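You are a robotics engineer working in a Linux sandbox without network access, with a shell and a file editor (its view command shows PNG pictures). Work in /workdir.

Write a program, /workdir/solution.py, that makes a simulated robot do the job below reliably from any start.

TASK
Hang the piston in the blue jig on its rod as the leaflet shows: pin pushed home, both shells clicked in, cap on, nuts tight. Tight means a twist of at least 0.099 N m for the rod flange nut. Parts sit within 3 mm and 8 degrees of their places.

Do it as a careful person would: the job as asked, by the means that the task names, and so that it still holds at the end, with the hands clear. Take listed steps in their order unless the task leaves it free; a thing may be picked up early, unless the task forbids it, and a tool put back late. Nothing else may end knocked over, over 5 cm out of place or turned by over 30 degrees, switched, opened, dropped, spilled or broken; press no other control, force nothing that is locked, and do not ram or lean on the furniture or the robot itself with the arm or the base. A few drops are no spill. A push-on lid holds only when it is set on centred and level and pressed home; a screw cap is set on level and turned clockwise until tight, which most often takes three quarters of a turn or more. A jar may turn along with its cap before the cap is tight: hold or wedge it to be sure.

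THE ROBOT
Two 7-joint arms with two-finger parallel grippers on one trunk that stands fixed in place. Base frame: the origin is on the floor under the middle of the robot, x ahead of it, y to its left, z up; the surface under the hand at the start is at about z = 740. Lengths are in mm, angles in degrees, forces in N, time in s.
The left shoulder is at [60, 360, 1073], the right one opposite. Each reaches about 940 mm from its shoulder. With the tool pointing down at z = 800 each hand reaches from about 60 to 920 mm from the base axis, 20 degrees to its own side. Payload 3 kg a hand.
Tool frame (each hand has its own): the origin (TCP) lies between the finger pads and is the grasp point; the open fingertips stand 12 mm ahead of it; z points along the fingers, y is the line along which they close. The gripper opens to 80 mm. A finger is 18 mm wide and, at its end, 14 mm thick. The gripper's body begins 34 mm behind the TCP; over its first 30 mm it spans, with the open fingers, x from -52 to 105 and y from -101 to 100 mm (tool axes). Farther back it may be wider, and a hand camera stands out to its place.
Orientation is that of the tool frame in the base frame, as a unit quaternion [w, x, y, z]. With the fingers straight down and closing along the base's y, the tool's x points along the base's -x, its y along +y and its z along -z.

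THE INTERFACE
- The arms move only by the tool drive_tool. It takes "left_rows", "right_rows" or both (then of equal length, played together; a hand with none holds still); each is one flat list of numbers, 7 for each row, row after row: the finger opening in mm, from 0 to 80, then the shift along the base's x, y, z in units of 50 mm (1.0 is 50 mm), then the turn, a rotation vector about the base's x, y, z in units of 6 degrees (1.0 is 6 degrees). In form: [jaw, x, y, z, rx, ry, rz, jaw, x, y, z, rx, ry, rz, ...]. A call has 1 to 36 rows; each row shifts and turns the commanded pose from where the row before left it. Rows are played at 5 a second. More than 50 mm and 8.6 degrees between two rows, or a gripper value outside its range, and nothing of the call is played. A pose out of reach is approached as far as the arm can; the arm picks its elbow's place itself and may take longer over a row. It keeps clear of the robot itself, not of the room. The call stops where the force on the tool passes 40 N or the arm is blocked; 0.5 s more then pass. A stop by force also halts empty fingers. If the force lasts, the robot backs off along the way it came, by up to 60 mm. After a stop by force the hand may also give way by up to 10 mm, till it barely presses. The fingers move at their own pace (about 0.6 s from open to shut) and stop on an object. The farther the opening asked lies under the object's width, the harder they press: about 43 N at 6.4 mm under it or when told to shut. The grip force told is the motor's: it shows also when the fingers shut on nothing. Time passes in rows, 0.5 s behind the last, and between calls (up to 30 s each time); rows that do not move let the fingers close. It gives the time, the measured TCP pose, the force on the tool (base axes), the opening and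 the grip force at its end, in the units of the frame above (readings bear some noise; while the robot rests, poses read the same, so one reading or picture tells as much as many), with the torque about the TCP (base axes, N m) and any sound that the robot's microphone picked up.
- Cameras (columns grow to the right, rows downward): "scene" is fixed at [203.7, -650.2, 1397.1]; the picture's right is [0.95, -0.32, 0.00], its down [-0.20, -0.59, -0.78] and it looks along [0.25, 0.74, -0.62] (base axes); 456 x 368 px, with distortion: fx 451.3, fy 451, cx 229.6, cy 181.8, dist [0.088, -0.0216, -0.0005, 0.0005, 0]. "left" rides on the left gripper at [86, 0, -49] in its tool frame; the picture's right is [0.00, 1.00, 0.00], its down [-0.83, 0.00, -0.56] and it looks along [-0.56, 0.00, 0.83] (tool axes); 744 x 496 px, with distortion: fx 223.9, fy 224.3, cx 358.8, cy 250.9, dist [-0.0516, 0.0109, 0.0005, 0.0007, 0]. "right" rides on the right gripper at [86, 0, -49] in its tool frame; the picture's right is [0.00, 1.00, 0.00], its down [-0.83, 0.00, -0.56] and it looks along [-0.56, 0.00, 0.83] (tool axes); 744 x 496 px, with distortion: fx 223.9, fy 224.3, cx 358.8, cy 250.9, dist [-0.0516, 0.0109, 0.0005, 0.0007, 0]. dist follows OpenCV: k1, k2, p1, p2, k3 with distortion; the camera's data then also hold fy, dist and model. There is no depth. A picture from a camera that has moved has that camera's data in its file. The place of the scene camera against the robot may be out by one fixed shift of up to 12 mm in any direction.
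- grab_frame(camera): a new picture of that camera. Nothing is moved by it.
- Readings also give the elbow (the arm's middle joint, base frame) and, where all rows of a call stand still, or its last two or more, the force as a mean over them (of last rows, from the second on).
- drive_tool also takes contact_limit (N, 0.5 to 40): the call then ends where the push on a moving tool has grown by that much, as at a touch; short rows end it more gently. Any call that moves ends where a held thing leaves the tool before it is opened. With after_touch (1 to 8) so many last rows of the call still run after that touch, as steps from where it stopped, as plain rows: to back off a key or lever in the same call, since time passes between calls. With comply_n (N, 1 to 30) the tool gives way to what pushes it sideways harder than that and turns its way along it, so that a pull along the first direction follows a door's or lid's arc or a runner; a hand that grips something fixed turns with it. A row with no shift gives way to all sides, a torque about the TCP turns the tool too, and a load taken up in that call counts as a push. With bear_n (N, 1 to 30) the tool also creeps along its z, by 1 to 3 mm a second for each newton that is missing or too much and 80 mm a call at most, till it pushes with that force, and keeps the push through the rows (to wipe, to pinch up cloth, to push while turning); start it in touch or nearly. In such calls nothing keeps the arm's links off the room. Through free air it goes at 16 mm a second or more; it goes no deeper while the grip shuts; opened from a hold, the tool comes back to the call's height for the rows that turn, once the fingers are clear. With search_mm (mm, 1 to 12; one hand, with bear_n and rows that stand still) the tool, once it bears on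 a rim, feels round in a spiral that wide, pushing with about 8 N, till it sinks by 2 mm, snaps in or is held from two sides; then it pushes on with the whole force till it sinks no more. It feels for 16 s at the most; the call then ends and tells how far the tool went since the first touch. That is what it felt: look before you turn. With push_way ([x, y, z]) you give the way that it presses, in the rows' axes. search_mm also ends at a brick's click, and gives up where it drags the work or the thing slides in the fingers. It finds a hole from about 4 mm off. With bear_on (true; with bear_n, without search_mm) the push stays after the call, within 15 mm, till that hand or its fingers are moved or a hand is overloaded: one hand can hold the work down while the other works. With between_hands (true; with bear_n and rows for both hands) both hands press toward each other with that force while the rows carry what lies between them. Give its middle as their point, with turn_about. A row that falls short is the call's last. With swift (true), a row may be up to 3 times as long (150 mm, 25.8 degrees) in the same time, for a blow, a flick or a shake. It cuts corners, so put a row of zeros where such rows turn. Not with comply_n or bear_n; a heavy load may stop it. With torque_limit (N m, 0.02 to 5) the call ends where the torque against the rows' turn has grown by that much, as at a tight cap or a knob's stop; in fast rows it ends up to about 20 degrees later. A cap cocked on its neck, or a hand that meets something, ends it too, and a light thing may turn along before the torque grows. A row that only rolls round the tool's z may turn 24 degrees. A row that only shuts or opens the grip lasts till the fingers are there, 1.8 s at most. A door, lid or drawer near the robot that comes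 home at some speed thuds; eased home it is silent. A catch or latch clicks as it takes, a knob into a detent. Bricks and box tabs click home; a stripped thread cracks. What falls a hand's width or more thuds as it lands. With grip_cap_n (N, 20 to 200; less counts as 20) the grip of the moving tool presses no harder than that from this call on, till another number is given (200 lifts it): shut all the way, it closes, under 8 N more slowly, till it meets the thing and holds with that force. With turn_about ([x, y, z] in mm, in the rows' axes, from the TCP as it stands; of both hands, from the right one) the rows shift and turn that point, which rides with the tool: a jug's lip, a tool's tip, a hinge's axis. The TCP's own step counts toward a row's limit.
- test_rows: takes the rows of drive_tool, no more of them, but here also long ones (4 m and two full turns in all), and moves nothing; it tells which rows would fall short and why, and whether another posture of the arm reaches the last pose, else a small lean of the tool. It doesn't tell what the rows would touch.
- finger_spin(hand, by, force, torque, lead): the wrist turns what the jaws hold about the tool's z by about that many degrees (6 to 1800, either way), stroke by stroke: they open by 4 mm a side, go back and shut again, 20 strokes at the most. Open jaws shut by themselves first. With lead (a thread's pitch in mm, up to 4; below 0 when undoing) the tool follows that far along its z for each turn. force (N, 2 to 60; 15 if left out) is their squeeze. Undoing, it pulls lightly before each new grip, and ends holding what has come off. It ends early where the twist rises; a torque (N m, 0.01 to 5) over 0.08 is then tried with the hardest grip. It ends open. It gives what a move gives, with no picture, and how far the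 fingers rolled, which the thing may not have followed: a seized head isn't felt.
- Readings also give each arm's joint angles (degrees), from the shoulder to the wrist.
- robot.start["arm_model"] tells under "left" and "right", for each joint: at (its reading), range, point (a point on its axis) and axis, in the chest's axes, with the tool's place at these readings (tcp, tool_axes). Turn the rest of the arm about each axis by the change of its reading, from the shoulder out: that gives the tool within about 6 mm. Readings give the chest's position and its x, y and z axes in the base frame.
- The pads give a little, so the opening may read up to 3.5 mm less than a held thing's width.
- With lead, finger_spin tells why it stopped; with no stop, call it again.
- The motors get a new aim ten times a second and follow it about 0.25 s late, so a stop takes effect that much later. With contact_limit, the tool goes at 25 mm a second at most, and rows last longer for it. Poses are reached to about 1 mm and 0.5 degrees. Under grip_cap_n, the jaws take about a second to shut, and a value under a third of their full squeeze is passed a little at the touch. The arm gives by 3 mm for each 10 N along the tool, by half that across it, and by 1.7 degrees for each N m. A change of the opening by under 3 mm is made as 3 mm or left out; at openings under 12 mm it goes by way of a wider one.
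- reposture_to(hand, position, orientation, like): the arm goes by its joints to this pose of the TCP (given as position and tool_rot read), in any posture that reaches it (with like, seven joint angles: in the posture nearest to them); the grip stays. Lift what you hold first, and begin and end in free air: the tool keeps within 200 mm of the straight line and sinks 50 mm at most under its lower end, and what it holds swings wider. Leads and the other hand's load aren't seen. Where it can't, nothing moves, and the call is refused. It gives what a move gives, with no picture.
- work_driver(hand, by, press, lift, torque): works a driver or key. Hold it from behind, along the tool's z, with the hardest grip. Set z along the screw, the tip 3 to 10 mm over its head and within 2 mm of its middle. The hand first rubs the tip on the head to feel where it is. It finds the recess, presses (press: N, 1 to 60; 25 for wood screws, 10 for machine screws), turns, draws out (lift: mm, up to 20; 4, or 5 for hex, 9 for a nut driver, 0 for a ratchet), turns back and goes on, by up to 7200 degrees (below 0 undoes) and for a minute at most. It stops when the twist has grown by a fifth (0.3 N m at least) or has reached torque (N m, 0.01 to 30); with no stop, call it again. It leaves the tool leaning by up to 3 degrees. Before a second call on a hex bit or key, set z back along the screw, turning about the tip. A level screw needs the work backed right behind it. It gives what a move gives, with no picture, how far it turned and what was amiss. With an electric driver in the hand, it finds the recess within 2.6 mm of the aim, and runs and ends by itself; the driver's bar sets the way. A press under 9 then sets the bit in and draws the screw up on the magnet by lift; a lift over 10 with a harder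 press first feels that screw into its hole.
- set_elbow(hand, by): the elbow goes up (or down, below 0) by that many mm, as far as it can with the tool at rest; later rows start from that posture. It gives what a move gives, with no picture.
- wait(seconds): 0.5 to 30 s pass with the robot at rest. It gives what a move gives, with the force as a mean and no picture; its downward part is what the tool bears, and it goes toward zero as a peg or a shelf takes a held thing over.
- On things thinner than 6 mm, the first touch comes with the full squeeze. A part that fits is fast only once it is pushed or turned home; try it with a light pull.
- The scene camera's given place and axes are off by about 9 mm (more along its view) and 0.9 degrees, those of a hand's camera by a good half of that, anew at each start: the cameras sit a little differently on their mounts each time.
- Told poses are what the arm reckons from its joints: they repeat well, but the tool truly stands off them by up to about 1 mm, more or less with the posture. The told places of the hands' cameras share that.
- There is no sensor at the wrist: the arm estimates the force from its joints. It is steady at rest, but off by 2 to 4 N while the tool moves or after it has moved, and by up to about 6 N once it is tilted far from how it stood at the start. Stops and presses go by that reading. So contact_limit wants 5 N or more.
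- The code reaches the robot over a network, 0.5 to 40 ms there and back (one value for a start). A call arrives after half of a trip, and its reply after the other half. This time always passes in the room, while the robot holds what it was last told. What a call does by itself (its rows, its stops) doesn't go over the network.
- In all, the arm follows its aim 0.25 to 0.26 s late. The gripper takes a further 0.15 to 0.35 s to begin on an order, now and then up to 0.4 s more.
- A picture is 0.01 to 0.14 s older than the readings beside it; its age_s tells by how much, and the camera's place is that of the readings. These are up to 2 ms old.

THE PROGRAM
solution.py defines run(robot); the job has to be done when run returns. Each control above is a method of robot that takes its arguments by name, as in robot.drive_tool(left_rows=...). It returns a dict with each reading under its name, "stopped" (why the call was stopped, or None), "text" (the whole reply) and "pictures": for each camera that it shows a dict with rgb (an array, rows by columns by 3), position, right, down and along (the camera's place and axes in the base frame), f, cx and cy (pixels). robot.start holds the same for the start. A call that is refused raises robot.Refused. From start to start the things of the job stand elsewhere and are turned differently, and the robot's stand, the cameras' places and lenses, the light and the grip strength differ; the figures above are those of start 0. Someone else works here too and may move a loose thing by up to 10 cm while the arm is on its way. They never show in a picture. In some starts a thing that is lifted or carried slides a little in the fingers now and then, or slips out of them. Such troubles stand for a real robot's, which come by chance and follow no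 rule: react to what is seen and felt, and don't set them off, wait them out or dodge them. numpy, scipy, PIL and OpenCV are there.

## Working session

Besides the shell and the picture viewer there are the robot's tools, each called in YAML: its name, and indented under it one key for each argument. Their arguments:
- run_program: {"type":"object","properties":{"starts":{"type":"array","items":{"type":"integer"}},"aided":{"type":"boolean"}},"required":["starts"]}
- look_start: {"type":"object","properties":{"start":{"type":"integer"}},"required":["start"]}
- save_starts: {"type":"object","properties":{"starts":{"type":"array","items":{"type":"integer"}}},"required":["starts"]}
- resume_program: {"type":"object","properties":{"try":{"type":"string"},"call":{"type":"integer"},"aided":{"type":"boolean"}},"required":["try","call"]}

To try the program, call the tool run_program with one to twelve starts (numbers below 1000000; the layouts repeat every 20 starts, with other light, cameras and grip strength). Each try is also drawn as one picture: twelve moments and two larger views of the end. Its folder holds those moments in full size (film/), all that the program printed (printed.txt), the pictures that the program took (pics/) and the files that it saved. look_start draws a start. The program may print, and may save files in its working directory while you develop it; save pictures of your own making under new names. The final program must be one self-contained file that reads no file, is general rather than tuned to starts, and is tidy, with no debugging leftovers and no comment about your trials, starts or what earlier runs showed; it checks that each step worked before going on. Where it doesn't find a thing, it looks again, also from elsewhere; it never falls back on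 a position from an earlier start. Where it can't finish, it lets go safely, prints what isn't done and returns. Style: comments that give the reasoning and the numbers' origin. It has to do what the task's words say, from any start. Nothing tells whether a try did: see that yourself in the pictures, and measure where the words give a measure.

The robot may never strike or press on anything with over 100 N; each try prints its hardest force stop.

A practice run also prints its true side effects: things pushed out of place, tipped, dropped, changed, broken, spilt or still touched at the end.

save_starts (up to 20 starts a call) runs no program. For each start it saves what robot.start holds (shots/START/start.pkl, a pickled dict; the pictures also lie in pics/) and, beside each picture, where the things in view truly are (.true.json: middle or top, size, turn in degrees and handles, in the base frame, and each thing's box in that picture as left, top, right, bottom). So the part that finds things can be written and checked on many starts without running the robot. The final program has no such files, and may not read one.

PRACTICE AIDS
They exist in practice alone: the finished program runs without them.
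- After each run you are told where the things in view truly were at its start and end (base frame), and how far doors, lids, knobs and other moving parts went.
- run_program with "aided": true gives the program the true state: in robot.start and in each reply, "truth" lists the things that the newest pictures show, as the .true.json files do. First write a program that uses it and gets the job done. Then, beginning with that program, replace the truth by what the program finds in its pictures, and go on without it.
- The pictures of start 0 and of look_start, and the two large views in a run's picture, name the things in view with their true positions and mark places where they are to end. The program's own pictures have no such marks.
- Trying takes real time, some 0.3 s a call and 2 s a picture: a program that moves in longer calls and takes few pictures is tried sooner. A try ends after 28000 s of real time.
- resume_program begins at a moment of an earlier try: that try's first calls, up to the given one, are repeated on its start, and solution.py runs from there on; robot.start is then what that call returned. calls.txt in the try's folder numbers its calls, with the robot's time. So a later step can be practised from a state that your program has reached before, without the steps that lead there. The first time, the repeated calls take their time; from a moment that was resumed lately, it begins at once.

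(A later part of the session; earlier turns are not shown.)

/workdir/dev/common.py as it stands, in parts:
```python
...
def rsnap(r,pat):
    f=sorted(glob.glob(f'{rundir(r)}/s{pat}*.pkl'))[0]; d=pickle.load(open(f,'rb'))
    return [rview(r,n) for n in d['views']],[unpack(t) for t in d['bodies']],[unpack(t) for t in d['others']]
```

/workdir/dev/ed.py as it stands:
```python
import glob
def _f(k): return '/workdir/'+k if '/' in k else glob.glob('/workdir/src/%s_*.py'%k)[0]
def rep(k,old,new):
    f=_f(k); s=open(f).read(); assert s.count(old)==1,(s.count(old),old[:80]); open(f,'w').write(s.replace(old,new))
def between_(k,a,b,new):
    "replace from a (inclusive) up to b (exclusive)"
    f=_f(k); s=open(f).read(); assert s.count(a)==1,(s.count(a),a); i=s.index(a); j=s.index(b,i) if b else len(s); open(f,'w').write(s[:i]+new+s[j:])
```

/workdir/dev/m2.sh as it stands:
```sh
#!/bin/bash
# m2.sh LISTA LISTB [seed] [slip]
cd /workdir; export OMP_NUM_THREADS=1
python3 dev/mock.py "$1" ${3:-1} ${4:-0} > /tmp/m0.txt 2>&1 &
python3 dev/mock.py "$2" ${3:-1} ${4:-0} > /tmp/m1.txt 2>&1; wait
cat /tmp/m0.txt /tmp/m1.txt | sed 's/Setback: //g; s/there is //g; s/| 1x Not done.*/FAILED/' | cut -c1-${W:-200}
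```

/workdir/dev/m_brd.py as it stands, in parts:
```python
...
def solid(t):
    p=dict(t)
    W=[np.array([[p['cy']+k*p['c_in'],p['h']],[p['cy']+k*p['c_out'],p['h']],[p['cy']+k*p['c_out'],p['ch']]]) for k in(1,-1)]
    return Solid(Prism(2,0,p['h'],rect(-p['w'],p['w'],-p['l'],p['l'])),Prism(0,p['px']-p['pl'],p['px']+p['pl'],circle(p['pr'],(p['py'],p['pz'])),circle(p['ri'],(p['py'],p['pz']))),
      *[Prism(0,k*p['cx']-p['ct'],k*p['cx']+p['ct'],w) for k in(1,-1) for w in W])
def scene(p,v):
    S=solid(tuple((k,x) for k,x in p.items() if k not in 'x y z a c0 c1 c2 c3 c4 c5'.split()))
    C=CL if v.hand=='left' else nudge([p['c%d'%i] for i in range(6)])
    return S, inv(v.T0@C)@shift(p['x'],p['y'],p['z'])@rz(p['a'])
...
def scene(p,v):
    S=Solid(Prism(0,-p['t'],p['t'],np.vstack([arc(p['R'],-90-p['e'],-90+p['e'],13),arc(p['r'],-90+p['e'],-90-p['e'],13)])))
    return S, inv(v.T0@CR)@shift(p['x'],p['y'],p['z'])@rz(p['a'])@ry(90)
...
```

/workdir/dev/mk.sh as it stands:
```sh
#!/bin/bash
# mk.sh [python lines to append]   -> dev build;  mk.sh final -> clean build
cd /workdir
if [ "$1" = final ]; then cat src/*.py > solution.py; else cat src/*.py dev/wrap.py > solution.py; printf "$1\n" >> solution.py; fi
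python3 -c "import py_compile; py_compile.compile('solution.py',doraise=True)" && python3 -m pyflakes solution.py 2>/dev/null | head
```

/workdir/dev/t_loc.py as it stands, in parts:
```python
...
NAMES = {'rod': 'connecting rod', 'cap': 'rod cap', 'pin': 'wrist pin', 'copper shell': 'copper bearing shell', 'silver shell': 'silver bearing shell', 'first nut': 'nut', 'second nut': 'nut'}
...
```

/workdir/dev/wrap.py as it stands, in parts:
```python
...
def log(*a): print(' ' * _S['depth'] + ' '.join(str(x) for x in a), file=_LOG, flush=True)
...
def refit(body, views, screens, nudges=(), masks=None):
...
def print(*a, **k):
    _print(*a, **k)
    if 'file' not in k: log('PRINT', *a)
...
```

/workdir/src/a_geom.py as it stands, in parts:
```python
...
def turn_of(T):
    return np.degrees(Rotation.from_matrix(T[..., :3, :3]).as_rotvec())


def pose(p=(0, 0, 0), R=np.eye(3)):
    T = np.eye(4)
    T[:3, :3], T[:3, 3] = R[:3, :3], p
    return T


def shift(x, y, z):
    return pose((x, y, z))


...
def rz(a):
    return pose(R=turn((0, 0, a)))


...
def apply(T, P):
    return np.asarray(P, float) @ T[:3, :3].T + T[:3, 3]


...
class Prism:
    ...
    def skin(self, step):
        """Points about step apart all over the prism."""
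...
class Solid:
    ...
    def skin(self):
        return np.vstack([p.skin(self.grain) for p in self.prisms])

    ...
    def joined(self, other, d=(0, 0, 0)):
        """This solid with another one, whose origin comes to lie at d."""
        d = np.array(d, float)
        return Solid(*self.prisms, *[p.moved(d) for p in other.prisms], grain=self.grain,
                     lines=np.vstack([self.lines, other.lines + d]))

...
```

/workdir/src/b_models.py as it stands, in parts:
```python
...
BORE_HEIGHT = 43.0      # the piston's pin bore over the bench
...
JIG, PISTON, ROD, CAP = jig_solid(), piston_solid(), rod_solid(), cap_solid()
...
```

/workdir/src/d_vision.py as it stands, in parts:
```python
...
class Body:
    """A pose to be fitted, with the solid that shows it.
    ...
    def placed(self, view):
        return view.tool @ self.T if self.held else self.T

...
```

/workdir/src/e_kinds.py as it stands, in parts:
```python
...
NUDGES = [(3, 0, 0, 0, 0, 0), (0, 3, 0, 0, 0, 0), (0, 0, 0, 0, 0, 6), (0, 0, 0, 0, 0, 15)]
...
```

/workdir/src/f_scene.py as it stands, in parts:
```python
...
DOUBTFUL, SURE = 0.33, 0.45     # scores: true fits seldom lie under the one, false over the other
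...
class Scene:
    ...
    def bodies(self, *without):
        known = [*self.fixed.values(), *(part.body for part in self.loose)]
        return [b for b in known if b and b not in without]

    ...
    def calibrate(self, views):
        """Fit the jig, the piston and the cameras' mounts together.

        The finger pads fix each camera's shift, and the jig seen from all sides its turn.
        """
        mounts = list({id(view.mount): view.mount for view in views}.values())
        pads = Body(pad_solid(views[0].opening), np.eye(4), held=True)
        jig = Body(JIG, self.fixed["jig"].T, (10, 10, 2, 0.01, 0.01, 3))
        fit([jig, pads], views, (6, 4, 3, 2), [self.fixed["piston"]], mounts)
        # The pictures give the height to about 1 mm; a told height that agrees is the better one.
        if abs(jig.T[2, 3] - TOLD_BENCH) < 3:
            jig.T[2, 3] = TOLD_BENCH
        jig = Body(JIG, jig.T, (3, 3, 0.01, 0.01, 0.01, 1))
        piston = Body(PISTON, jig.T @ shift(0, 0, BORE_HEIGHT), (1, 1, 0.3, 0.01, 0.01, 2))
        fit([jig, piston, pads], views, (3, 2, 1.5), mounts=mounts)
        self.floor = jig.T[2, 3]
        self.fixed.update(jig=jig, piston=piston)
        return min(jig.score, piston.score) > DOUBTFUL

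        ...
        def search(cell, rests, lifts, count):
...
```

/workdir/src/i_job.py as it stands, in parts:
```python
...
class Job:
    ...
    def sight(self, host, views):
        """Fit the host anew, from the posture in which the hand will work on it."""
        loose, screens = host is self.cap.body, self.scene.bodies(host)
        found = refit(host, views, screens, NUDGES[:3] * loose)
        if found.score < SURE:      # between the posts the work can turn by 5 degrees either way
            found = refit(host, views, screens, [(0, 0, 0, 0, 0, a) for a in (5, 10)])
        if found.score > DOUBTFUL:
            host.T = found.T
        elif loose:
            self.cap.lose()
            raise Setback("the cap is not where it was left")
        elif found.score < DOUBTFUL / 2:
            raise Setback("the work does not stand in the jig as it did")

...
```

```bash
cd /workdir && sed -n 1,84p src/b_models.py && sed -n '/^class Solid/,$p' src/a_geom.py
```

```text
# ---------------------------------------------------------------------------------------------
# The things of the job. Their sizes were measured in close pictures from several sides.
# In each part's frame x runs along its bore and z points up as it is fitted.
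# ---------------------------------------------------------------------------------------------

BORE_HEIGHT = 43.0      # the piston's pin bore over the bench
ROD_LENGTH = 112.0      # small end to big end, centre to centre
SADDLE = 22.5           # radius of the big end's bore, and of the shells' backs
LINING = 20.4           # a shell's inner radius
STUD_Y, STUD_LENGTH = 30.0, 38.5
CAP_HEIGHT, NUT_HEIGHT, PIN_LENGTH = 28.0, 12.0, 56.0
BOSS_FACE = 30.0        # from the piston's axis to the outer faces of its bosses


def jig_solid():
    """Origin on the bench under the piston's axis."""
    post = np.array([[39.7, 10], [49, 10], [49, 151.8], [43, 151.8], [39.7, 147.7]])
    bolts = [Prism(2, 10, 13, circle(5, (x, y), 8), drawn=False)
             for x in (-45, 45) for y in (-55, 55)]
    return Solid(Prism(2, 1.5, 10, rect(-55.1, 55.1, -65.1, 65.1), floor=True),
                 Prism(0, -8, 8, post), Prism(0, -8, 8, post * (-1, 1)),
                 Prism(2, 10, 18, circle(38.3, n=20), drawn=False), *bolts, grain=7)


def piston_solid():
    """Crown down; origin in the middle of the pin bore."""
    boss = np.vstack([arc(14.3, 0, 180, 11), [[-16, -15], [16, -15]]]), circle(9.2, n=20)
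    skirt = np.vstack([arc(36, 44.3, 135.7, 9), arc(32.3, 135.7, 44.3, 9)])
    webs = [Prism(2, -15, 14, rect(x - 1.5, x + 1.5, y - 6, y + 6), drawn=False)
            for x in (-23.5, 23.5) for y in (-20, 20)]
    return Solid(Prism(0, 12, BOSS_FACE, *boss), Prism(0, -BOSS_FACE, -12, *boss),
                 Prism(2, -15, 23, skirt), Prism(2, -15, 23, -skirt),
                 Prism(2, -31, -14.5, circle(36, n=20), drawn=False), *webs, grain=7)


def rod_solid():
    """Origin in the small end."""
    top = ROD_LENGTH
    fork = mirrored(np.vstack([arc(SADDLE, -90, 0, 7, (0, top)), [
        [38.5, top], [38.5, top - 20], [21.3, top - 26.7], [11.3, top - 42]]]))
    flange = np.array([[11.3, top - 42], [8.1, 11], [5.6, 12.3], [8.8, top - 42]])
    web = mirrored([[10, top - 42], [7, 11.5]])
    studs = [Prism(2, top, top + STUD_LENGTH - 1, circle(3.8, (0, y), 16))
             for y in (-STUD_Y, STUD_Y)]
    return Solid(Prism(0, -11, 11, fork), Prism(0, -10.7, 10.7, circle(13.5), circle(9.3)),
                 Prism(0, -7, 7, flange), Prism(0, -7, 7, flange * (-1, 1)),
                 Prism(0, -2, 2, web, drawn=False), *studs, grain=7)


def cap_solid():
    """Origin in the middle of its joint face."""
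    side = mirrored(np.vstack([arc(SADDLE, 90, 0, 7), [[38.5, 0], [38.5, CAP_HEIGHT]]]))
    rims = [np.c_[circle(4.7, (0, y), 16), np.full(16, z)]
            for y in (-STUD_Y, STUD_Y) for z in (0, CAP_HEIGHT)]
    return Solid(Prism(0, -11, 11, side), grain=6,
                 lines=np.vstack([np.stack([rim, np.roll(rim, 1, 0)], 1) for rim in rims]))


def board_solid():
    """Origin on the bench under its middle; two V cradles at its -y end, pin rails at +y."""
    wedge = np.array([[4, 8], [26, 8], [26, 22]])
    cradles = [Prism(0, x - 5, x + 5, wedge * (s, 1) + (-35, 0))
               for x in (-22, 22) for s in (-1, 1)]
    rails = [Prism(2, 8, 13, rect(-15, 15, y - 1.5, y + 1.5), drawn=False, floor=True)
             for y in (29, 51)]
    return Solid(Prism(2, 0.5, 8, rect(-40, 40, -75, 75), floor=True), *cradles, *rails, grain=7)


def leaflet_solid():
    """Origin on the bench under its foot. Its rim and the frame printed in it are matched."""
    rim = np.array([[151, -210, 265], [0, -210, 3], [0, 210, 3], [151, 210, 265]])
    printed = np.array([[139, -203, 244], [3.5, -203, 9], [3.5, 203, 9], [139, 203, 244]])
    stand = Prism(1, -209, 209, np.array([[1, 0], [190, 0], [160, 265], [153, 265]]), drawn=False)
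    return Solid(stand, grain=20,
                 lines=np.vstack([np.stack([c[:-1], c[1:]], 1) for c in (rim, printed)]))


def shell_solid(side):
    """Origin on its axis, hollow side up (side 1) or down. Its ends stop 2 degrees short."""
    wall = np.vstack([arc(SADDLE - 0.1, -178, -2, 13), arc(LINING, -2, -178, 13)])
    return Solid(Prism(0, -9, 9, wall * side))

class Solid:
    """Prisms, and perhaps bare lines (pairs of ends) that are matched besides their edges."""

    def __init__(self, *prisms, lines=(), grain=5.0):
        self.prisms, self.grain = prisms, grain
        self.lines = np.array(lines, float).reshape(-1, 2, 3)
        a, b = self.lines.transpose(1, 0, 2)
        parts = [p.edges() for p in prisms if p.drawn] + [(a, b, 0 * a, 0 * a)]
        self.a, self.b, self.n1, self.n2 = (np.vstack(x) for x in zip(*parts))

    @cached_property
    def skin(self):
        return np.vstack([p.skin(self.grain) for p in self.prisms])

    @cached_property
    def middle(self):
        return (self.a.min(0) + self.a.max(0)) / 2

    def joined(self, other, d=(0, 0, 0)):
        """This solid with another one, whose origin comes to lie at d."""
        d = np.array(d, float)
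        return Solid(*self.prisms, *[p.moved(d) for p in other.prisms], grain=self.grain,
                     lines=np.vstack([self.lines, other.lines + d]))

    def grounded(self, T):
        """The pose with T's turn in which the solid stands on z = 0, its middle over the origin."""
        x, y, _ = apply(T, self.middle)
        return shift(-x, -y, -apply(T, self.skin)[:, 2].min()) @ T

    def hides(self, P, eye):
        """P and the eye in the solid's own frame; a point on its surface does not hide itself."""
        P = P + 0.5 * unit(eye - P)
        out = np.zeros(len(P), bool)
        for prism in self.prisms:
            i = np.flatnonzero(~out)
            out[i] = prism.blocks(P[i], eye)
        return out

    def outline(self, eye, step, phase=0.5):
        """Points step apart on the edges that are seen from the eye, and the edges' directions."""
        view = eye - self.a
        shown = (self.n1 * view).sum(1) * (self.n2 * view).sum(1) <= 0
        length = norm(self.b - self.a) * shown
        ends = np.cumsum(length)
        s = np.arange(step * phase, ends[-1], step)
        i = np.searchsorted(ends, s)
        along = unit(self.b[i] - self.a[i])
        P = self.b[i] - along * (ends[i] - s)[:, None]
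        # An edge that points at the eye is only a dot in the picture.
        keep = ~self.hides(P, eye) & (np.abs((along * unit(eye - P)).sum(1)) < 0.96)
        return P[keep], along[keep]
```

```bash
cd /workdir && cat > dev/t_sight.py <<'E'
__name__='x'; exec(open('/workdir/dev/t_loc.py').read())
rows=[]
for d in sorted(glob.glob('/workdir/runs/%s*'%sys.argv[1])):
  r=d.split('/')[-1]; L=open(d+'/log.txt').read()
  m=re.search(r'calibrate True jig (\[.*?\]) piston (\[.*?\])',L)
  if not m: continue
  cal=np.array(eval(m[2]))
  for f in sorted(glob.glob(d+'/s*_refit_piston.pkl')):
    tag=f.split('/')[-1][1:-4]; vs,bs,os_=rsnap(r,tag)
    held=[b for b in os_ if b.held]
    if not held or held[0].name!=sys.argv[2]: continue
    tr=lambda n:[t for t in vs[-1].truth if t['name'].endswith(n)]
    if not tr('piston') or not tr(NAMES[held[0].name]): continue
    h=held[0]; mid=(h.solid.skin.min(0)+h.solid.skin.max(0))/2
    eh=np.array(tr(NAMES[h.name])[0]['centre'])-apply(h.placed(vs[-1]),mid)
    tp=np.array(tr('piston')[0]['centre'])+(0,0,4); yaw=(tr('piston')[0]['yaw']+90)%180-90
    jig=[b for b in os_ if b.name=='jig'][0]; rod=[b for b in os_ if b.name=='rod' and not b.held]
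    screens=[b for b in os_ if b.name!='piston']
    old=bs[1]; old.solid=PISTON
    out={}
    out['A']=bs[0].T,0
    T0=pose(cal,jig.T)
    b=refit(Body(PISTON,T0,old.prior),vs,screens); out['B']=b.T,b.score
    whole=PISTON.joined(JIG,(0,0,-BORE_HEIGHT))
    rest=[b for b in screens if b is not jig]
    b=refit(Body(whole,T0,(1,1,.3,.01,.01,.3)),vs,rest); out['C']=b.T,b.score
    b2=refit(Body(PISTON,b.T,(.5,.5,.3,.01,.01,1)),vs,screens); out['D']=b2.T,b2.score
    b=refit(Body(PISTON,T0,old.prior),vs,screens,[(0,2,0,0,0,0),(2,0,0,0,0,0)]); out['E']=b.T,b.score
    k=1 if h.name=='pin' else 0
    e={n:(apply(T,(-30*k,0,0))-apply(pose(tp,rz(yaw)),(-30*k,0,0))+eh) for n,(T,s) in out.items()}
    rows.append([[*x] for x in e.values()])
    print(r[:3]+r[9:],tag[:3],vs[-1].side[0],len(vs),'yaw',yaw,' | '.join('%s %4.1f %4.1f y%4.1f %.2f'%(n,e[n][k],e[n][1+k],turn_of(T)[2]-yaw,s) for n,(T,s) in out.items()),flush=True)
R=np.array(rows); print('mean',R.mean(0)); print('sd',R.std(0))
E
python3 dev/t_sight.py "03[1-6]" pin
```

```text
03129 025 r 2 yaw 0.0 A -0.8 -0.8 y-0.7 0.00 | B -0.6 -0.8 y-0.8 0.40 | C -0.3 -0.6 y 0.1 0.64 | D -0.2 -0.6 y-0.0 0.38 | E -0.6 -0.8 y-0.8 0.40
03130 022 l 2 yaw 0.0 A  0.1 -0.6 y-0.4 0.00 | B  0.2 -0.6 y-0.2 0.47 | C  0.0 -0.5 y 0.1 0.67 | D  0.0 -0.5 y 0.0 0.44 | E  0.2 -0.6 y-0.2 0.47
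03131 022 r 2 yaw 0.0 A -1.0 -0.7 y 0.1 0.00 | B -0.8 -0.7 y 0.3 0.49 | C -0.7 -0.6 y 0.1 0.63 | D -0.8 -0.6 y 0.2 0.47 | E -0.8 -0.7 y 0.3 0.49
03132 027 r 2 yaw 0.0 A  0.9 -1.3 y 0.3 0.00 | B  0.6 -1.3 y-0.2 0.45 | C  0.9 -1.1 y 0.0 0.65 | D  0.8 -1.0 y 0.2 0.44 | E  0.6 -1.3 y-0.2 0.45
03133 022 l 2 yaw 0.0 A -0.9 -0.9 y-0.2 0.00 | B -0.1 -1.0 y-0.1 0.41 | C -0.2 -0.7 y 0.1 0.63 | D -0.1 -0.6 y 0.1 0.45 | E -0.1 -1.0 y-0.1 0.41
03137 025 r 2 yaw 0.0 A  0.4 -1.0 y-0.2 0.00 | B  0.1 -1.1 y-0.3 0.54 | C  0.2 -1.0 y 0.1 0.67 | D  0.2 -1.0 y-0.0 0.53 | E  0.1 -1.1 y-0.3 0.54
03231 025 r 2 yaw 0.0 A -0.2  0.4 y 0.1 0.00 | B -0.1  0.4 y 0.3 0.46 | C -0.0  0.5 y 0.0 0.62 | D -0.1  0.4 y 0.2 0.47 | E -0.1  0.4 y 0.3 0.46
03234 035 l 2 yaw 0.0 A  0.1 -0.8 y-0.4 0.00 | B -0.2 -0.9 y-0.3 0.30 | C -0.3 -0.8 y 0.1 0.62 | D -0.3 -0.8 y 0.0 0.30 | E -0.2 -0.9 y-0.3 0.30
03236 022 r 2 yaw 0.0 A  0.2 -0.8 y 1.0 0.00 | B -0.4 -1.0 y 1.1 0.56 | C -0.2 -0.8 y 0.0 0.66 | D -0.3 -0.8 y 0.3 0.51 | E -0.4 -1.0 y 1.1 0.56
03237 028 r 2 yaw 0.0 A  0.7 -0.8 y-0.1 0.00 | B  0.4 -0.8 y-0.0 0.51 | C  0.7 -0.8 y 0.1 0.69 | D  0.7 -0.8 y 0.1 0.52 | E  0.4 -0.8 y-0.0 0.51
03238 022 l 2 yaw 0.0 A -0.7 -0.3 y-0.7 0.00 | B -0.7 -0.3 y-0.2 0.36 | C -0.3 -0.2 y 0.3 0.67 | D -0.2 -0.2 y 0.4 0.43 | E  0.4 -0.2 y 0.9 0.42
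03326 022 r 2 yaw 0.0 A -0.3 -0.2 y-0.2 0.00 | B -0.1 -0.2 y 0.1 0.45 | C  0.0 -0.1 y 0.0 0.69 | D -0.0 -0.2 y 0.1 0.45 | E -0.5 -0.2 y 0.0 0.49
03334 044 l 2 yaw 0.0 A -0.9 -1.0 y-0.3 0.00 | B -0.7 -1.1 y-0.1 0.34 | C -0.7 -0.9 y 0.1 0.63 | D -0.8 -1.0 y 0.1 0.34 | E -0.7 -1.1 y-0.1 0.34
03335 035 r 2 yaw 0.0 A -0.4 -0.4 y 0.0 0.00 | B -0.6 -0.5 y-0.1 0.59 | C -0.6 -0.5 y-0.0 0.69 | D -0.6 -0.5 y-0.1 0.60 | E -0.6 -0.5 y-0.1 0.59
03338 042 r 2 yaw 0.0 A  0.8  0.7 y-0.1 0.00 | B  0.6  0.8 y 0.2 0.55 | C  1.1  0.9 y 0.2 0.69 | D  1.0  0.9 y 0.3 0.56 | E  0.6  0.8 y 0.2 0.55
03339 025 r 2 yaw 0.0 A  0.2  0.1 y 0.1 0.00 | B -0.0  0.1 y-0.1 0.54 | C  0.1  0.2 y 0.0 0.68 | D  0.0  0.1 y-0.1 0.56 | E -0.0  0.1 y-0.1 0.54
03348 022 r 2 yaw 0.0 A -0.7 -2.2 y-1.1 0.00 | B -0.5 -2.2 y-0.5 0.50 | C -0.2 -2.1 y 0.1 0.65 | D -0.1 -2.2 y 0.1 0.49 | E -0.5 -2.2 y-0.5 0.50
03640 025 r 2 yaw 0.0 A -1.6  0.2 y-0.4 0.00 | B -1.4  0.2 y-0.2 0.55 | C -1.7  0.2 y 0.1 0.63 | D -1.6  0.2 y-0.1 0.56 | E -1.4  0.2 y-0.2 0.55
03641 022 r 2 yaw 0.0 A  0.5 -0.3 y 0.4 0.00 | B  0.4 -0.2 y 0.4 0.48 | C  0.3 -0.3 y 0.2 0.64 | D  0.3 -0.4 y 0.4 0.48 | E  0.4 -0.2 y 0.4 0.48
03642 026 l 2 yaw 0.0 A  0.0 -0.2 y-0.1 0.00 | B -0.0 -0.1 y-0.2 0.39 | C -0.0 -0.0 y 0.1 0.64 | D -0.0 -0.0 y 0.0 0.39 | E -0.0 -0.1 y-0.2 0.39
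03643 021 l 2 yaw 0.0 A  0.7 -0.9 y-5.1 0.00 | B -0.3 -0.9 y-0.1 0.49 | C -0.5 -0.6 y 0.0 0.62 | D -0.3 -0.6 y-0.1 0.47 | E -0.3 -0.9 y-0.1 0.49
03643 026 l 2 yaw 1.0 A  0.8 -0.9 y-5.7 0.00 | B -0.5 -0.9 y-0.9 0.42 | C -0.1 -0.7 y-0.9 0.63 | D -0.1 -0.7 y-0.9 0.43 | E -0.5 -0.9 y-0.9 0.42
03643 031 l 2 yaw 3.0 A -1.1 -0.4 y 0.9 0.00 | B  0.9 -0.5 y-2.4 0.41 | C  1.4 -0.2 y-3.0 0.65 | D  1.2 -0.3 y-2.7 0.40 | E  0.9 -0.5 y-2.4 0.41
03643 036 r 2 yaw 6.0 A -0.8  0.5 y-1.4 0.00 | B  0.9  0.5 y-4.8 0.35 | C  2.5  0.5 y-6.0 0.63 | D  2.4  0.5 y-5.9 0.31 | E -0.5  0.5 y-5.8 0.41
03644 022 r 2 yaw 0.0 A  0.3  0.1 y-0.5 0.00 | B  0.1  0.1 y-0.3 0.54 | C  0.3  0.2 y 0.1 0.62 | D  0.3  0.2 y 0.2 0.55 | E -0.2  0.1 y-0.1 0.58
03645 036 l 2 yaw 0.0 A  0.6  0.1 y 0.3 0.00 | B  0.8  0.0 y 0.2 0.54 | C  0.9  0.1 y 0.2 0.66 | D  0.8  0.2 y 0.2 0.54 | E  0.8  0.0 y 0.2 0.54
03646 022 r 2 yaw 0.0 A -0.3 -1.0 y 0.3 0.00 | B -0.4 -1.0 y 0.3 0.58 | C -0.1 -0.9 y 0.1 0.71 | D -0.1 -0.8 y 0.2 0.58 | E -0.4 -1.0 y 0.3 0.58
03647 024 r 2 yaw 0.0 A -0.9  0.2 y-0.2 0.00 | B -0.8  0.2 y-0.2 0.48 | C -0.5  0.2 y 0.1 0.69 | D -0.5  0.1 y 0.0 0.52 | E -0.8  0.2 y-0.2 0.48
mean [[-0.08 -0.16 -0.47]
 [-0.05 -0.12 -0.48]
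 [-0.14  0.07 -0.38]
 [-0.14  0.06 -0.39]
 [-0.17 -0.15 -0.48]]
sd [[0.91 0.69 0.62]
 [0.81 0.56 0.63]
 [0.87 0.79 0.61]
 [0.87 0.73 0.61]
 [0.88 0.53 0.63]]
```

```bash
cd /workdir && python3 - <<'E'
exec(open('/workdir/dev/ed.py').read())
rep('dev/t_sight.py',"""    b=refit(Body(PISTON,T0,old.prior),vs,screens,[(0,2,0,0,0,0),(2,0,0,0,0,0)]); out['E']=b.T,b.score
""","""    jig.solid=JIG; j=refit(Body(JIG,jig.T,(3,3,.01,.01,.01,1)),vs,rest+[old]); out['J']=j.T@shift(0,0,BORE_HEIGHT),j.score
    b=refit(Body(PISTON,pose(out['J'][0][:3,3],old.T),old.prior),vs,screens); out['F']=b.T,b.score
    del out['A'],out['C']
""")
rep('dev/t_sight.py',"    out['A']=bs[0].T,0\n","    out['A']=bs[0].T,0; T0=pose(cal,jig.T)\n")
E
python3 dev/t_sight.py "03[2-6]" pin | cut -c1-150 | tail -26; python3 dev/t_sight.py "03[2-6]" rod | cut -c1-150
```

```text
03238 022 l 2 yaw 0.0 B -0.7 -0.3 y-0.2 0.36 | D -0.2 -0.2 y 0.4 0.43 | J -0.3 -0.1 y 0.4 0.71 | F -0.0 -0.1 y 0.4 0.44
03326 022 r 2 yaw 0.0 B -0.1 -0.2 y 0.1 0.45 | D -0.0 -0.2 y 0.1 0.45 | J  0.2  0.1 y-0.1 0.73 | F -0.1 -0.0 y 0.1 0.46
03334 044 l 2 yaw 0.0 B -0.7 -1.1 y-0.1 0.34 | D -0.8 -1.0 y 0.1 0.34 | J -0.8 -0.7 y 0.1 0.68 | F -0.8 -0.8 y-0.2 0.33
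03335 035 r 2 yaw 0.0 B -0.6 -0.5 y-0.1 0.59 | D -0.6 -0.5 y-0.1 0.60 | J -0.6 -0.1 y-0.1 0.73 | F -0.8 -0.2 y-0.0 0.59
03338 042 r 2 yaw 0.0 B  0.6  0.8 y 0.2 0.55 | D  1.0  0.9 y 0.3 0.56 | J  1.3  0.7 y 0.3 0.72 | F  1.1  0.8 y 0.2 0.56
03339 025 r 2 yaw 0.0 B -0.0  0.1 y-0.1 0.54 | D  0.0  0.1 y-0.1 0.56 | J  0.2  0.2 y-0.1 0.71 | F -0.0  0.2 y-0.1 0.56
03348 022 r 2 yaw 0.0 B -0.5 -2.2 y-0.5 0.50 | D -0.1 -2.2 y 0.1 0.49 | J  0.0 -2.0 y 0.1 0.69 | F  0.3 -2.1 y-0.3 0.52
03640 025 r 2 yaw 0.0 B -1.4  0.2 y-0.2 0.55 | D -1.6  0.2 y-0.1 0.56 | J -2.0  0.5 y 0.2 0.65 | F -1.6  0.5 y-0.3 0.57
03641 022 r 2 yaw 0.0 B  0.4 -0.2 y 0.4 0.48 | D  0.3 -0.4 y 0.4 0.48 | J  0.3  0.2 y 0.2 0.69 | F  0.1  0.1 y 0.7 0.47
03642 026 l 2 yaw 0.0 B -0.0 -0.1 y-0.2 0.39 | D -0.0 -0.0 y 0.0 0.39 | J -0.1 -0.1 y 0.2 0.68 | F -0.1 -0.1 y-0.1 0.41
03643 021 l 2 yaw 0.0 B -0.3 -0.9 y-0.1 0.49 | D -0.3 -0.6 y-0.1 0.47 | J -0.7 -0.7 y 0.0 0.65 | F -0.2 -0.7 y-0.1 0.49
03643 026 l 2 yaw 1.0 B -0.5 -0.9 y-0.9 0.42 | D -0.1 -0.7 y-0.9 0.43 | J -0.0 -0.7 y-0.7 0.67 | F  2.1 -0.7 y-5.6 0.34
03643 031 l 2 yaw 3.0 B  0.9 -0.5 y-2.4 0.41 | D  1.2 -0.3 y-2.7 0.40 | J  1.6 -0.2 y-3.0 0.71 | F  4.4 -0.2 y-7.8 0.25
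03643 036 r 2 yaw 6.0 B  0.9  0.5 y-4.8 0.35 | D  2.4  0.5 y-5.9 0.31 | J  2.6  0.8 y-6.1 0.69 | F  0.0  0.7 y-1.6 0.38
03644 022 r 2 yaw 0.0 B  0.1  0.1 y-0.3 0.54 | D  0.3  0.2 y 0.2 0.55 | J  0.4  0.2 y 0.2 0.65 | F  0.4  0.2 y-0.1 0.57
03645 036 l 2 yaw 0.0 B  0.8  0.0 y 0.2 0.54 | D  0.8  0.2 y 0.2 0.54 | J  0.8  0.1 y 0.2 0.69 | F  0.6  0.2 y 0.3 0.54
03646 022 r 2 yaw 0.0 B -0.4 -1.0 y 0.3 0.58 | D -0.1 -0.8 y 0.2 0.58 | J  0.0 -0.8 y 0.2 0.75 | F -0.2 -0.8 y 0.3 0.58
03647 024 r 2 yaw 0.0 B -0.8  0.2 y-0.2 0.48 | D -0.5  0.1 y 0.0 0.52 | J -0.3  0.5 y 0.1 0.73 | F -0.5  0.4 y 0.1 0.51
mean [[-0.04 -0.12 -0.37]
 [-0.11  0.08 -0.3 ]
 [-0.44  0.12 -0.16]
 [-0.41  0.23 -0.19]]
sd [[0.66 0.59 0.66]
 [0.74 0.78 0.65]
 [0.94 0.91 0.66]
 [0.93 1.16 0.66]]
03231 020 r 2 yaw 0.0 B -0.1  0.7 y-0.2 0.60 | D -0.1  0.5 y-0.1 0.61 | J -0.2  0.4 y-0.1 0.51 | F -0.2  0.4 y-0.3 0.61
03234 030 l 2 yaw 0.0 B -0.8  0.3 y-0.4 0.62 | D -0.8  0.4 y-0.1 0.62 | J -0.8  0.3 y 0.1 0.56 | F -0.7  0.4 y-0.4 0.64
03235 017 l 2 yaw 0.0 B -0.0  0.1 y-0.2 0.68 | D  0.1  0.1 y-0.1 0.69 | J  0.1 -0.1 y-0.0 0.62 | F  0.1  0.1 y-0.2 0.68
03236 017 r 2 yaw 0.0 B -0.7 -0.4 y-0.1 0.52 | D -0.8 -0.1 y 0.2 0.60 | J -1.0 -0.2 y 0.2 0.72 | F -1.4 -0.1 y 0.1 0.60
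03237 020 r 2 yaw 0.0 B  0.0 -1.0 y-0.2 0.64 | D -0.0 -0.9 y-0.0 0.64 | J -0.2 -0.5 y-0.1 0.61 | F -0.1 -0.6 y-0.2 0.64
03238 017 l 2 yaw 0.0 B  0.0 -0.1 y-0.3 0.59 | D -0.1 -0.1 y-0.1 0.59 | J -0.2  0.2 y-0.0 0.64 | F  0.0 -0.1 y-0.2 0.59
03326 017 l 2 yaw 0.0 B  1.1  0.1 y-0.1 0.60 | D  1.1 -0.1 y-0.1 0.64 | J  1.1 -0.2 y 0.0 0.56 | F  1.2 -0.2 y-0.0 0.65
03334 039 r 2 yaw 0.0 B  0.3  0.3 y-0.0 0.64 | D  0.1  0.2 y-0.1 0.64 | J  0.2  0.1 y-0.1 0.53 | F  0.1  0.1 y-0.2 0.65
03335 022 l 2 yaw 0.0 B  1.9  0.2 y-0.2 0.64 | D  2.1  0.3 y-0.0 0.65 | J  2.1  0.1 y 0.1 0.65 | F  2.2  0.2 y-0.1 0.64
03335 027 l 2 yaw 0.0 B -0.8  0.2 y 0.5 0.54 | D -1.0  0.3 y 0.3 0.57 | J -1.2  0.2 y 0.0 0.67 | F -0.7  0.4 y 0.2 0.57
03338 037 r 2 yaw 0.0 B -0.3 -0.4 y-0.2 0.66 | D -0.3 -0.2 y-0.0 0.64 | J -0.1  0.1 y 0.1 0.62 | F -0.4 -0.0 y-0.2 0.66
03339 017 r 2 yaw 0.0 B  1.0 -0.7 y-0.0 0.54 | D  0.5 -0.6 y-0.1 0.53 | J -0.0 -0.5 y-0.1 0.46 | F  0.4 -0.5 y-0.2 0.52
03348 017 l 2 yaw 0.0 B  0.7 -0.2 y-0.5 0.67 | D  0.5 -0.3 y-0.2 0.66 | J  0.4 -0.3 y-0.1 0.59 | F  0.6 -0.4 y-0.5 0.67
03640 017 r 2 yaw 0.0 B -0.4 -0.2 y-0.0 0.67 | D -0.3 -0.4 y-0.0 0.66 | J -0.3 -0.5 y 0.0 0.60 | F -0.3 -0.5 y-0.2 0.67
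03641 017 l 2 yaw 0.0 B -0.3 -0.3 y 0.1 0.65 | D -0.3 -0.3 y 0.1 0.64 | J -0.3 -0.3 y-0.0 0.60 | F -0.2 -0.2 y 0.1 0.67
03642 021 r 2 yaw 0.0 B -0.2 -0.4 y 0.1 0.54 | D -0.2 -0.4 y 0.0 0.53 | J -0.2 -0.2 y-0.1 0.54 | F -0.1 -0.3 y 0.2 0.52
03643 016 r 2 yaw 0.0 B -0.0  0.3 y 0.1 0.56 | D -0.1 -0.0 y-0.1 0.59 | J -0.3 -0.3 y-0.0 0.45 | F -0.1 -0.2 y-0.0 0.58
03644 017 l 2 yaw 0.0 B  0.3 -0.4 y-0.6 0.63 | D  0.3 -0.3 y-0.3 0.63 | J  0.2 -0.0 y-0.2 0.61 | F  0.4 -0.2 y-0.7 0.63
03645 028 l 2 yaw 0.0 B  1.9  1.1 y 0.1 0.27 | D  0.4  0.3 y 0.5 0.57 | J -0.2  0.0 y-0.0 0.74 | F -1.1  0.1 y 0.3 0.61
03646 017 l 2 yaw 0.0 B -0.2 -0.2 y-0.1 0.64 | D -0.2 -0.1 y-0.0 0.65 | J -0.3 -0.1 y 0.0 0.61 | F -0.1 -0.1 y-0.2 0.65
03647 016 r 2 yaw 0.0 B -0.1 -0.2 y 0.1 0.60 | D -0.0 -0.2 y 0.1 0.60 | J  0.1 -0.2 y 0.0 0.63 | F -0.0 -0.3 y 0.3 0.60
mean [[ 0.14 -0.05  1.7 ]
 [ 0.04 -0.09  1.75]
 [-0.06 -0.11  1.89]
 [-0.02 -0.08  1.91]]
sd [[0.75 0.46 1.68]
 [0.65 0.33 1.62]
 [0.67 0.26 1.73]
 [0.73 0.29 1.69]]
```

```bash
cd /workdir && python3 - <<'E'
exec(open('/workdir/dev/ed.py').read())
rep('i','''        found = refit(host, views, screens, NUDGES[:3] * loose)
        if found.score < SURE:      # between the posts the work can turn by 5 degrees either way
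            found = refit(host, views, screens, [(0, 0, 0, 0, 0, a) for a in (5, 10)])
''','''        if host.solid is PISTON:    # little of it shows behind the hand, so the jig has to help
            jig, bore = self.scene.fixed["jig"], (0, 0, BORE_HEIGHT)
            both = Body(JIG.joined(PISTON, bore), jig.T, (1, 1, 0.3, 0.01, 0.01, 0.3))
            host.T = pose(apply(refit(both, views, self.scene.bodies(host, jig)).T, bore), host.T)
        found = refit(host, views, screens, NUDGES[:3] * loose)
        if found.score < SURE:      # between the posts the work can turn by 5 degrees either way
            turned = refit(host, views, screens, [(0, 0, 0, 0, 0, a) for a in (5, 10)])
            if turned.score > min(found.score + 0.1, SURE):
                found = turned
''')
rep('f','''BORE_HEIGHT), (1, 1, 0.3, 0.01, 0.01, 2))''','''BORE_HEIGHT), (0.5, 0.5, 0.3, 0.01, 0.01, 1.5))''')
E
grep -n "^def pose" -A8 src/a_geom.py; W=170 python3 dev/l.py 036_start41 "=== fit_nut" "CHOSE to fit" | head -30;  J=1 A=1 W=200 python3 dev/l.py 036_start42 "" "fell short" | tail -12
```

```text
35:def pose(p=(0, 0, 0), R=np.eye(3)):
36-    T = np.eye(4)
37-    T[:3, :3], T[:3, 3] = R[:3, :3], p
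38-    return T
39-
40-
41-def shift(x, y, z):
42-    return pose((x, y, z))
43-
=== fit_nut
 APPROACH first nut to_go [12.9 23.9 34.9]
  locate first nut half (25,25): [453.2,110.1,746] up [0,0,1] sc0.42 err [-0.2,77.9,0] tilt 0 yaw -66.0
 PICK first nut right grip 1 open 29 cost 11.5 [453.2,110.1,755.2] tilt 0 yaw 27
  #361 r drive<8> [453.5,109.3,756] w 30.0
  #362 r drive [453.4,109.3,756.1] w 0.0
PRINT Setback: the fingers missed the first nut
=== fit_nut
 APPROACH first nut to_go [12.9 23.9 34.9]
  locate first nut half (25,25): NONE err [-0.2,77.9,0] tilt 0 yaw -66.0
  locate first nut half (130,130): [453.1,185.8,746] up [0,0,1] sc0.46 err [-0.1,2.2,0] tilt 0 yaw -66.0
  locate first nut half (25,25): [453.5,186.7,746] up [0,0,1] sc0.55 err [-0.5,1.3,0] tilt 0 yaw -66.0
 PICK first nut right grip 1 open 29 cost 11.5 [453.5,186.7,755.2] tilt 0 yaw 88
  #379 r drive<8> [453.9,186.6,756.1] w 29.0
  #380 r drive [453.9,186.7,756.2] w 12.4
 CHOSE to fit the first nut: right #1 cost 3.1 [650.8,18.2,940.7] tilt 0 yaw 60
  #140 l repos [361.6,40.3,1189.7] w 57.6 J [150,46,-126,120,35,93,37]
  #141 l repos [352.5,50.7,1189.6] w 57.6 J [142,28,-118,110,33,111,61]
  #142 l repos [344.2,61.5,1190] w 57.6 J [102,-18,-63,113,21,104,99]
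  #143 l repos [335.1,70.9,1189.9] w 57.6 J [86,-33,-48,128,20,84,103]
  #144 l repos [316.6,91.7,1189.4] w 57.6 J [53,-41,-23,146,38,70,95]
  #145 l repos [308.2,101.5,1189.9] w 57.6 J [36,-48,-9,154,47,65,96]
  #146 l repos [299,112.2,1190.4] w 57.6 J [19,-60,8,160,55,63,101]
  #147 l drive [300.5,111.7,1006.1] w 57.6 J [1,-52,36,174,90,61,69]
  #148 l drive [298.3,111.6,800.8] w 57.6 J [20,9,15,163,124,41,8]
  #150 l drive [299.1,111.7,1099.3] w 57.6 J [-83,51,130,144,164,-33,-29]
  #151 l drive [298.7,110.4,1102] w 57.6 J [-84,51,131,144,164,-33,-28]
PRINT Setback: the left arm fell short
```

```bash
cd /workdir && dev/mk.sh "TRIES=6" && dev/m2.sh "[2]" "[4]" 2>&1 | tail -4
```

```text
4 calls 375 30s rl pr cr cr cr sr sr cr cl fr sl worst 1.1 | 
      SHORT right [654, -167, 792] t48 y22 [ 19.  81.  -0.  27.  -3. 119.  -4.]
      SHORT right [654, -167, 792] t48 y22 [ 19.  81.  -1.  27.  -2. 119.  -4.]
      SHORT right [654, -167, 792] t48 y22 [ 19.  81.  -1.  27.  -2. 119.  -4.]
```

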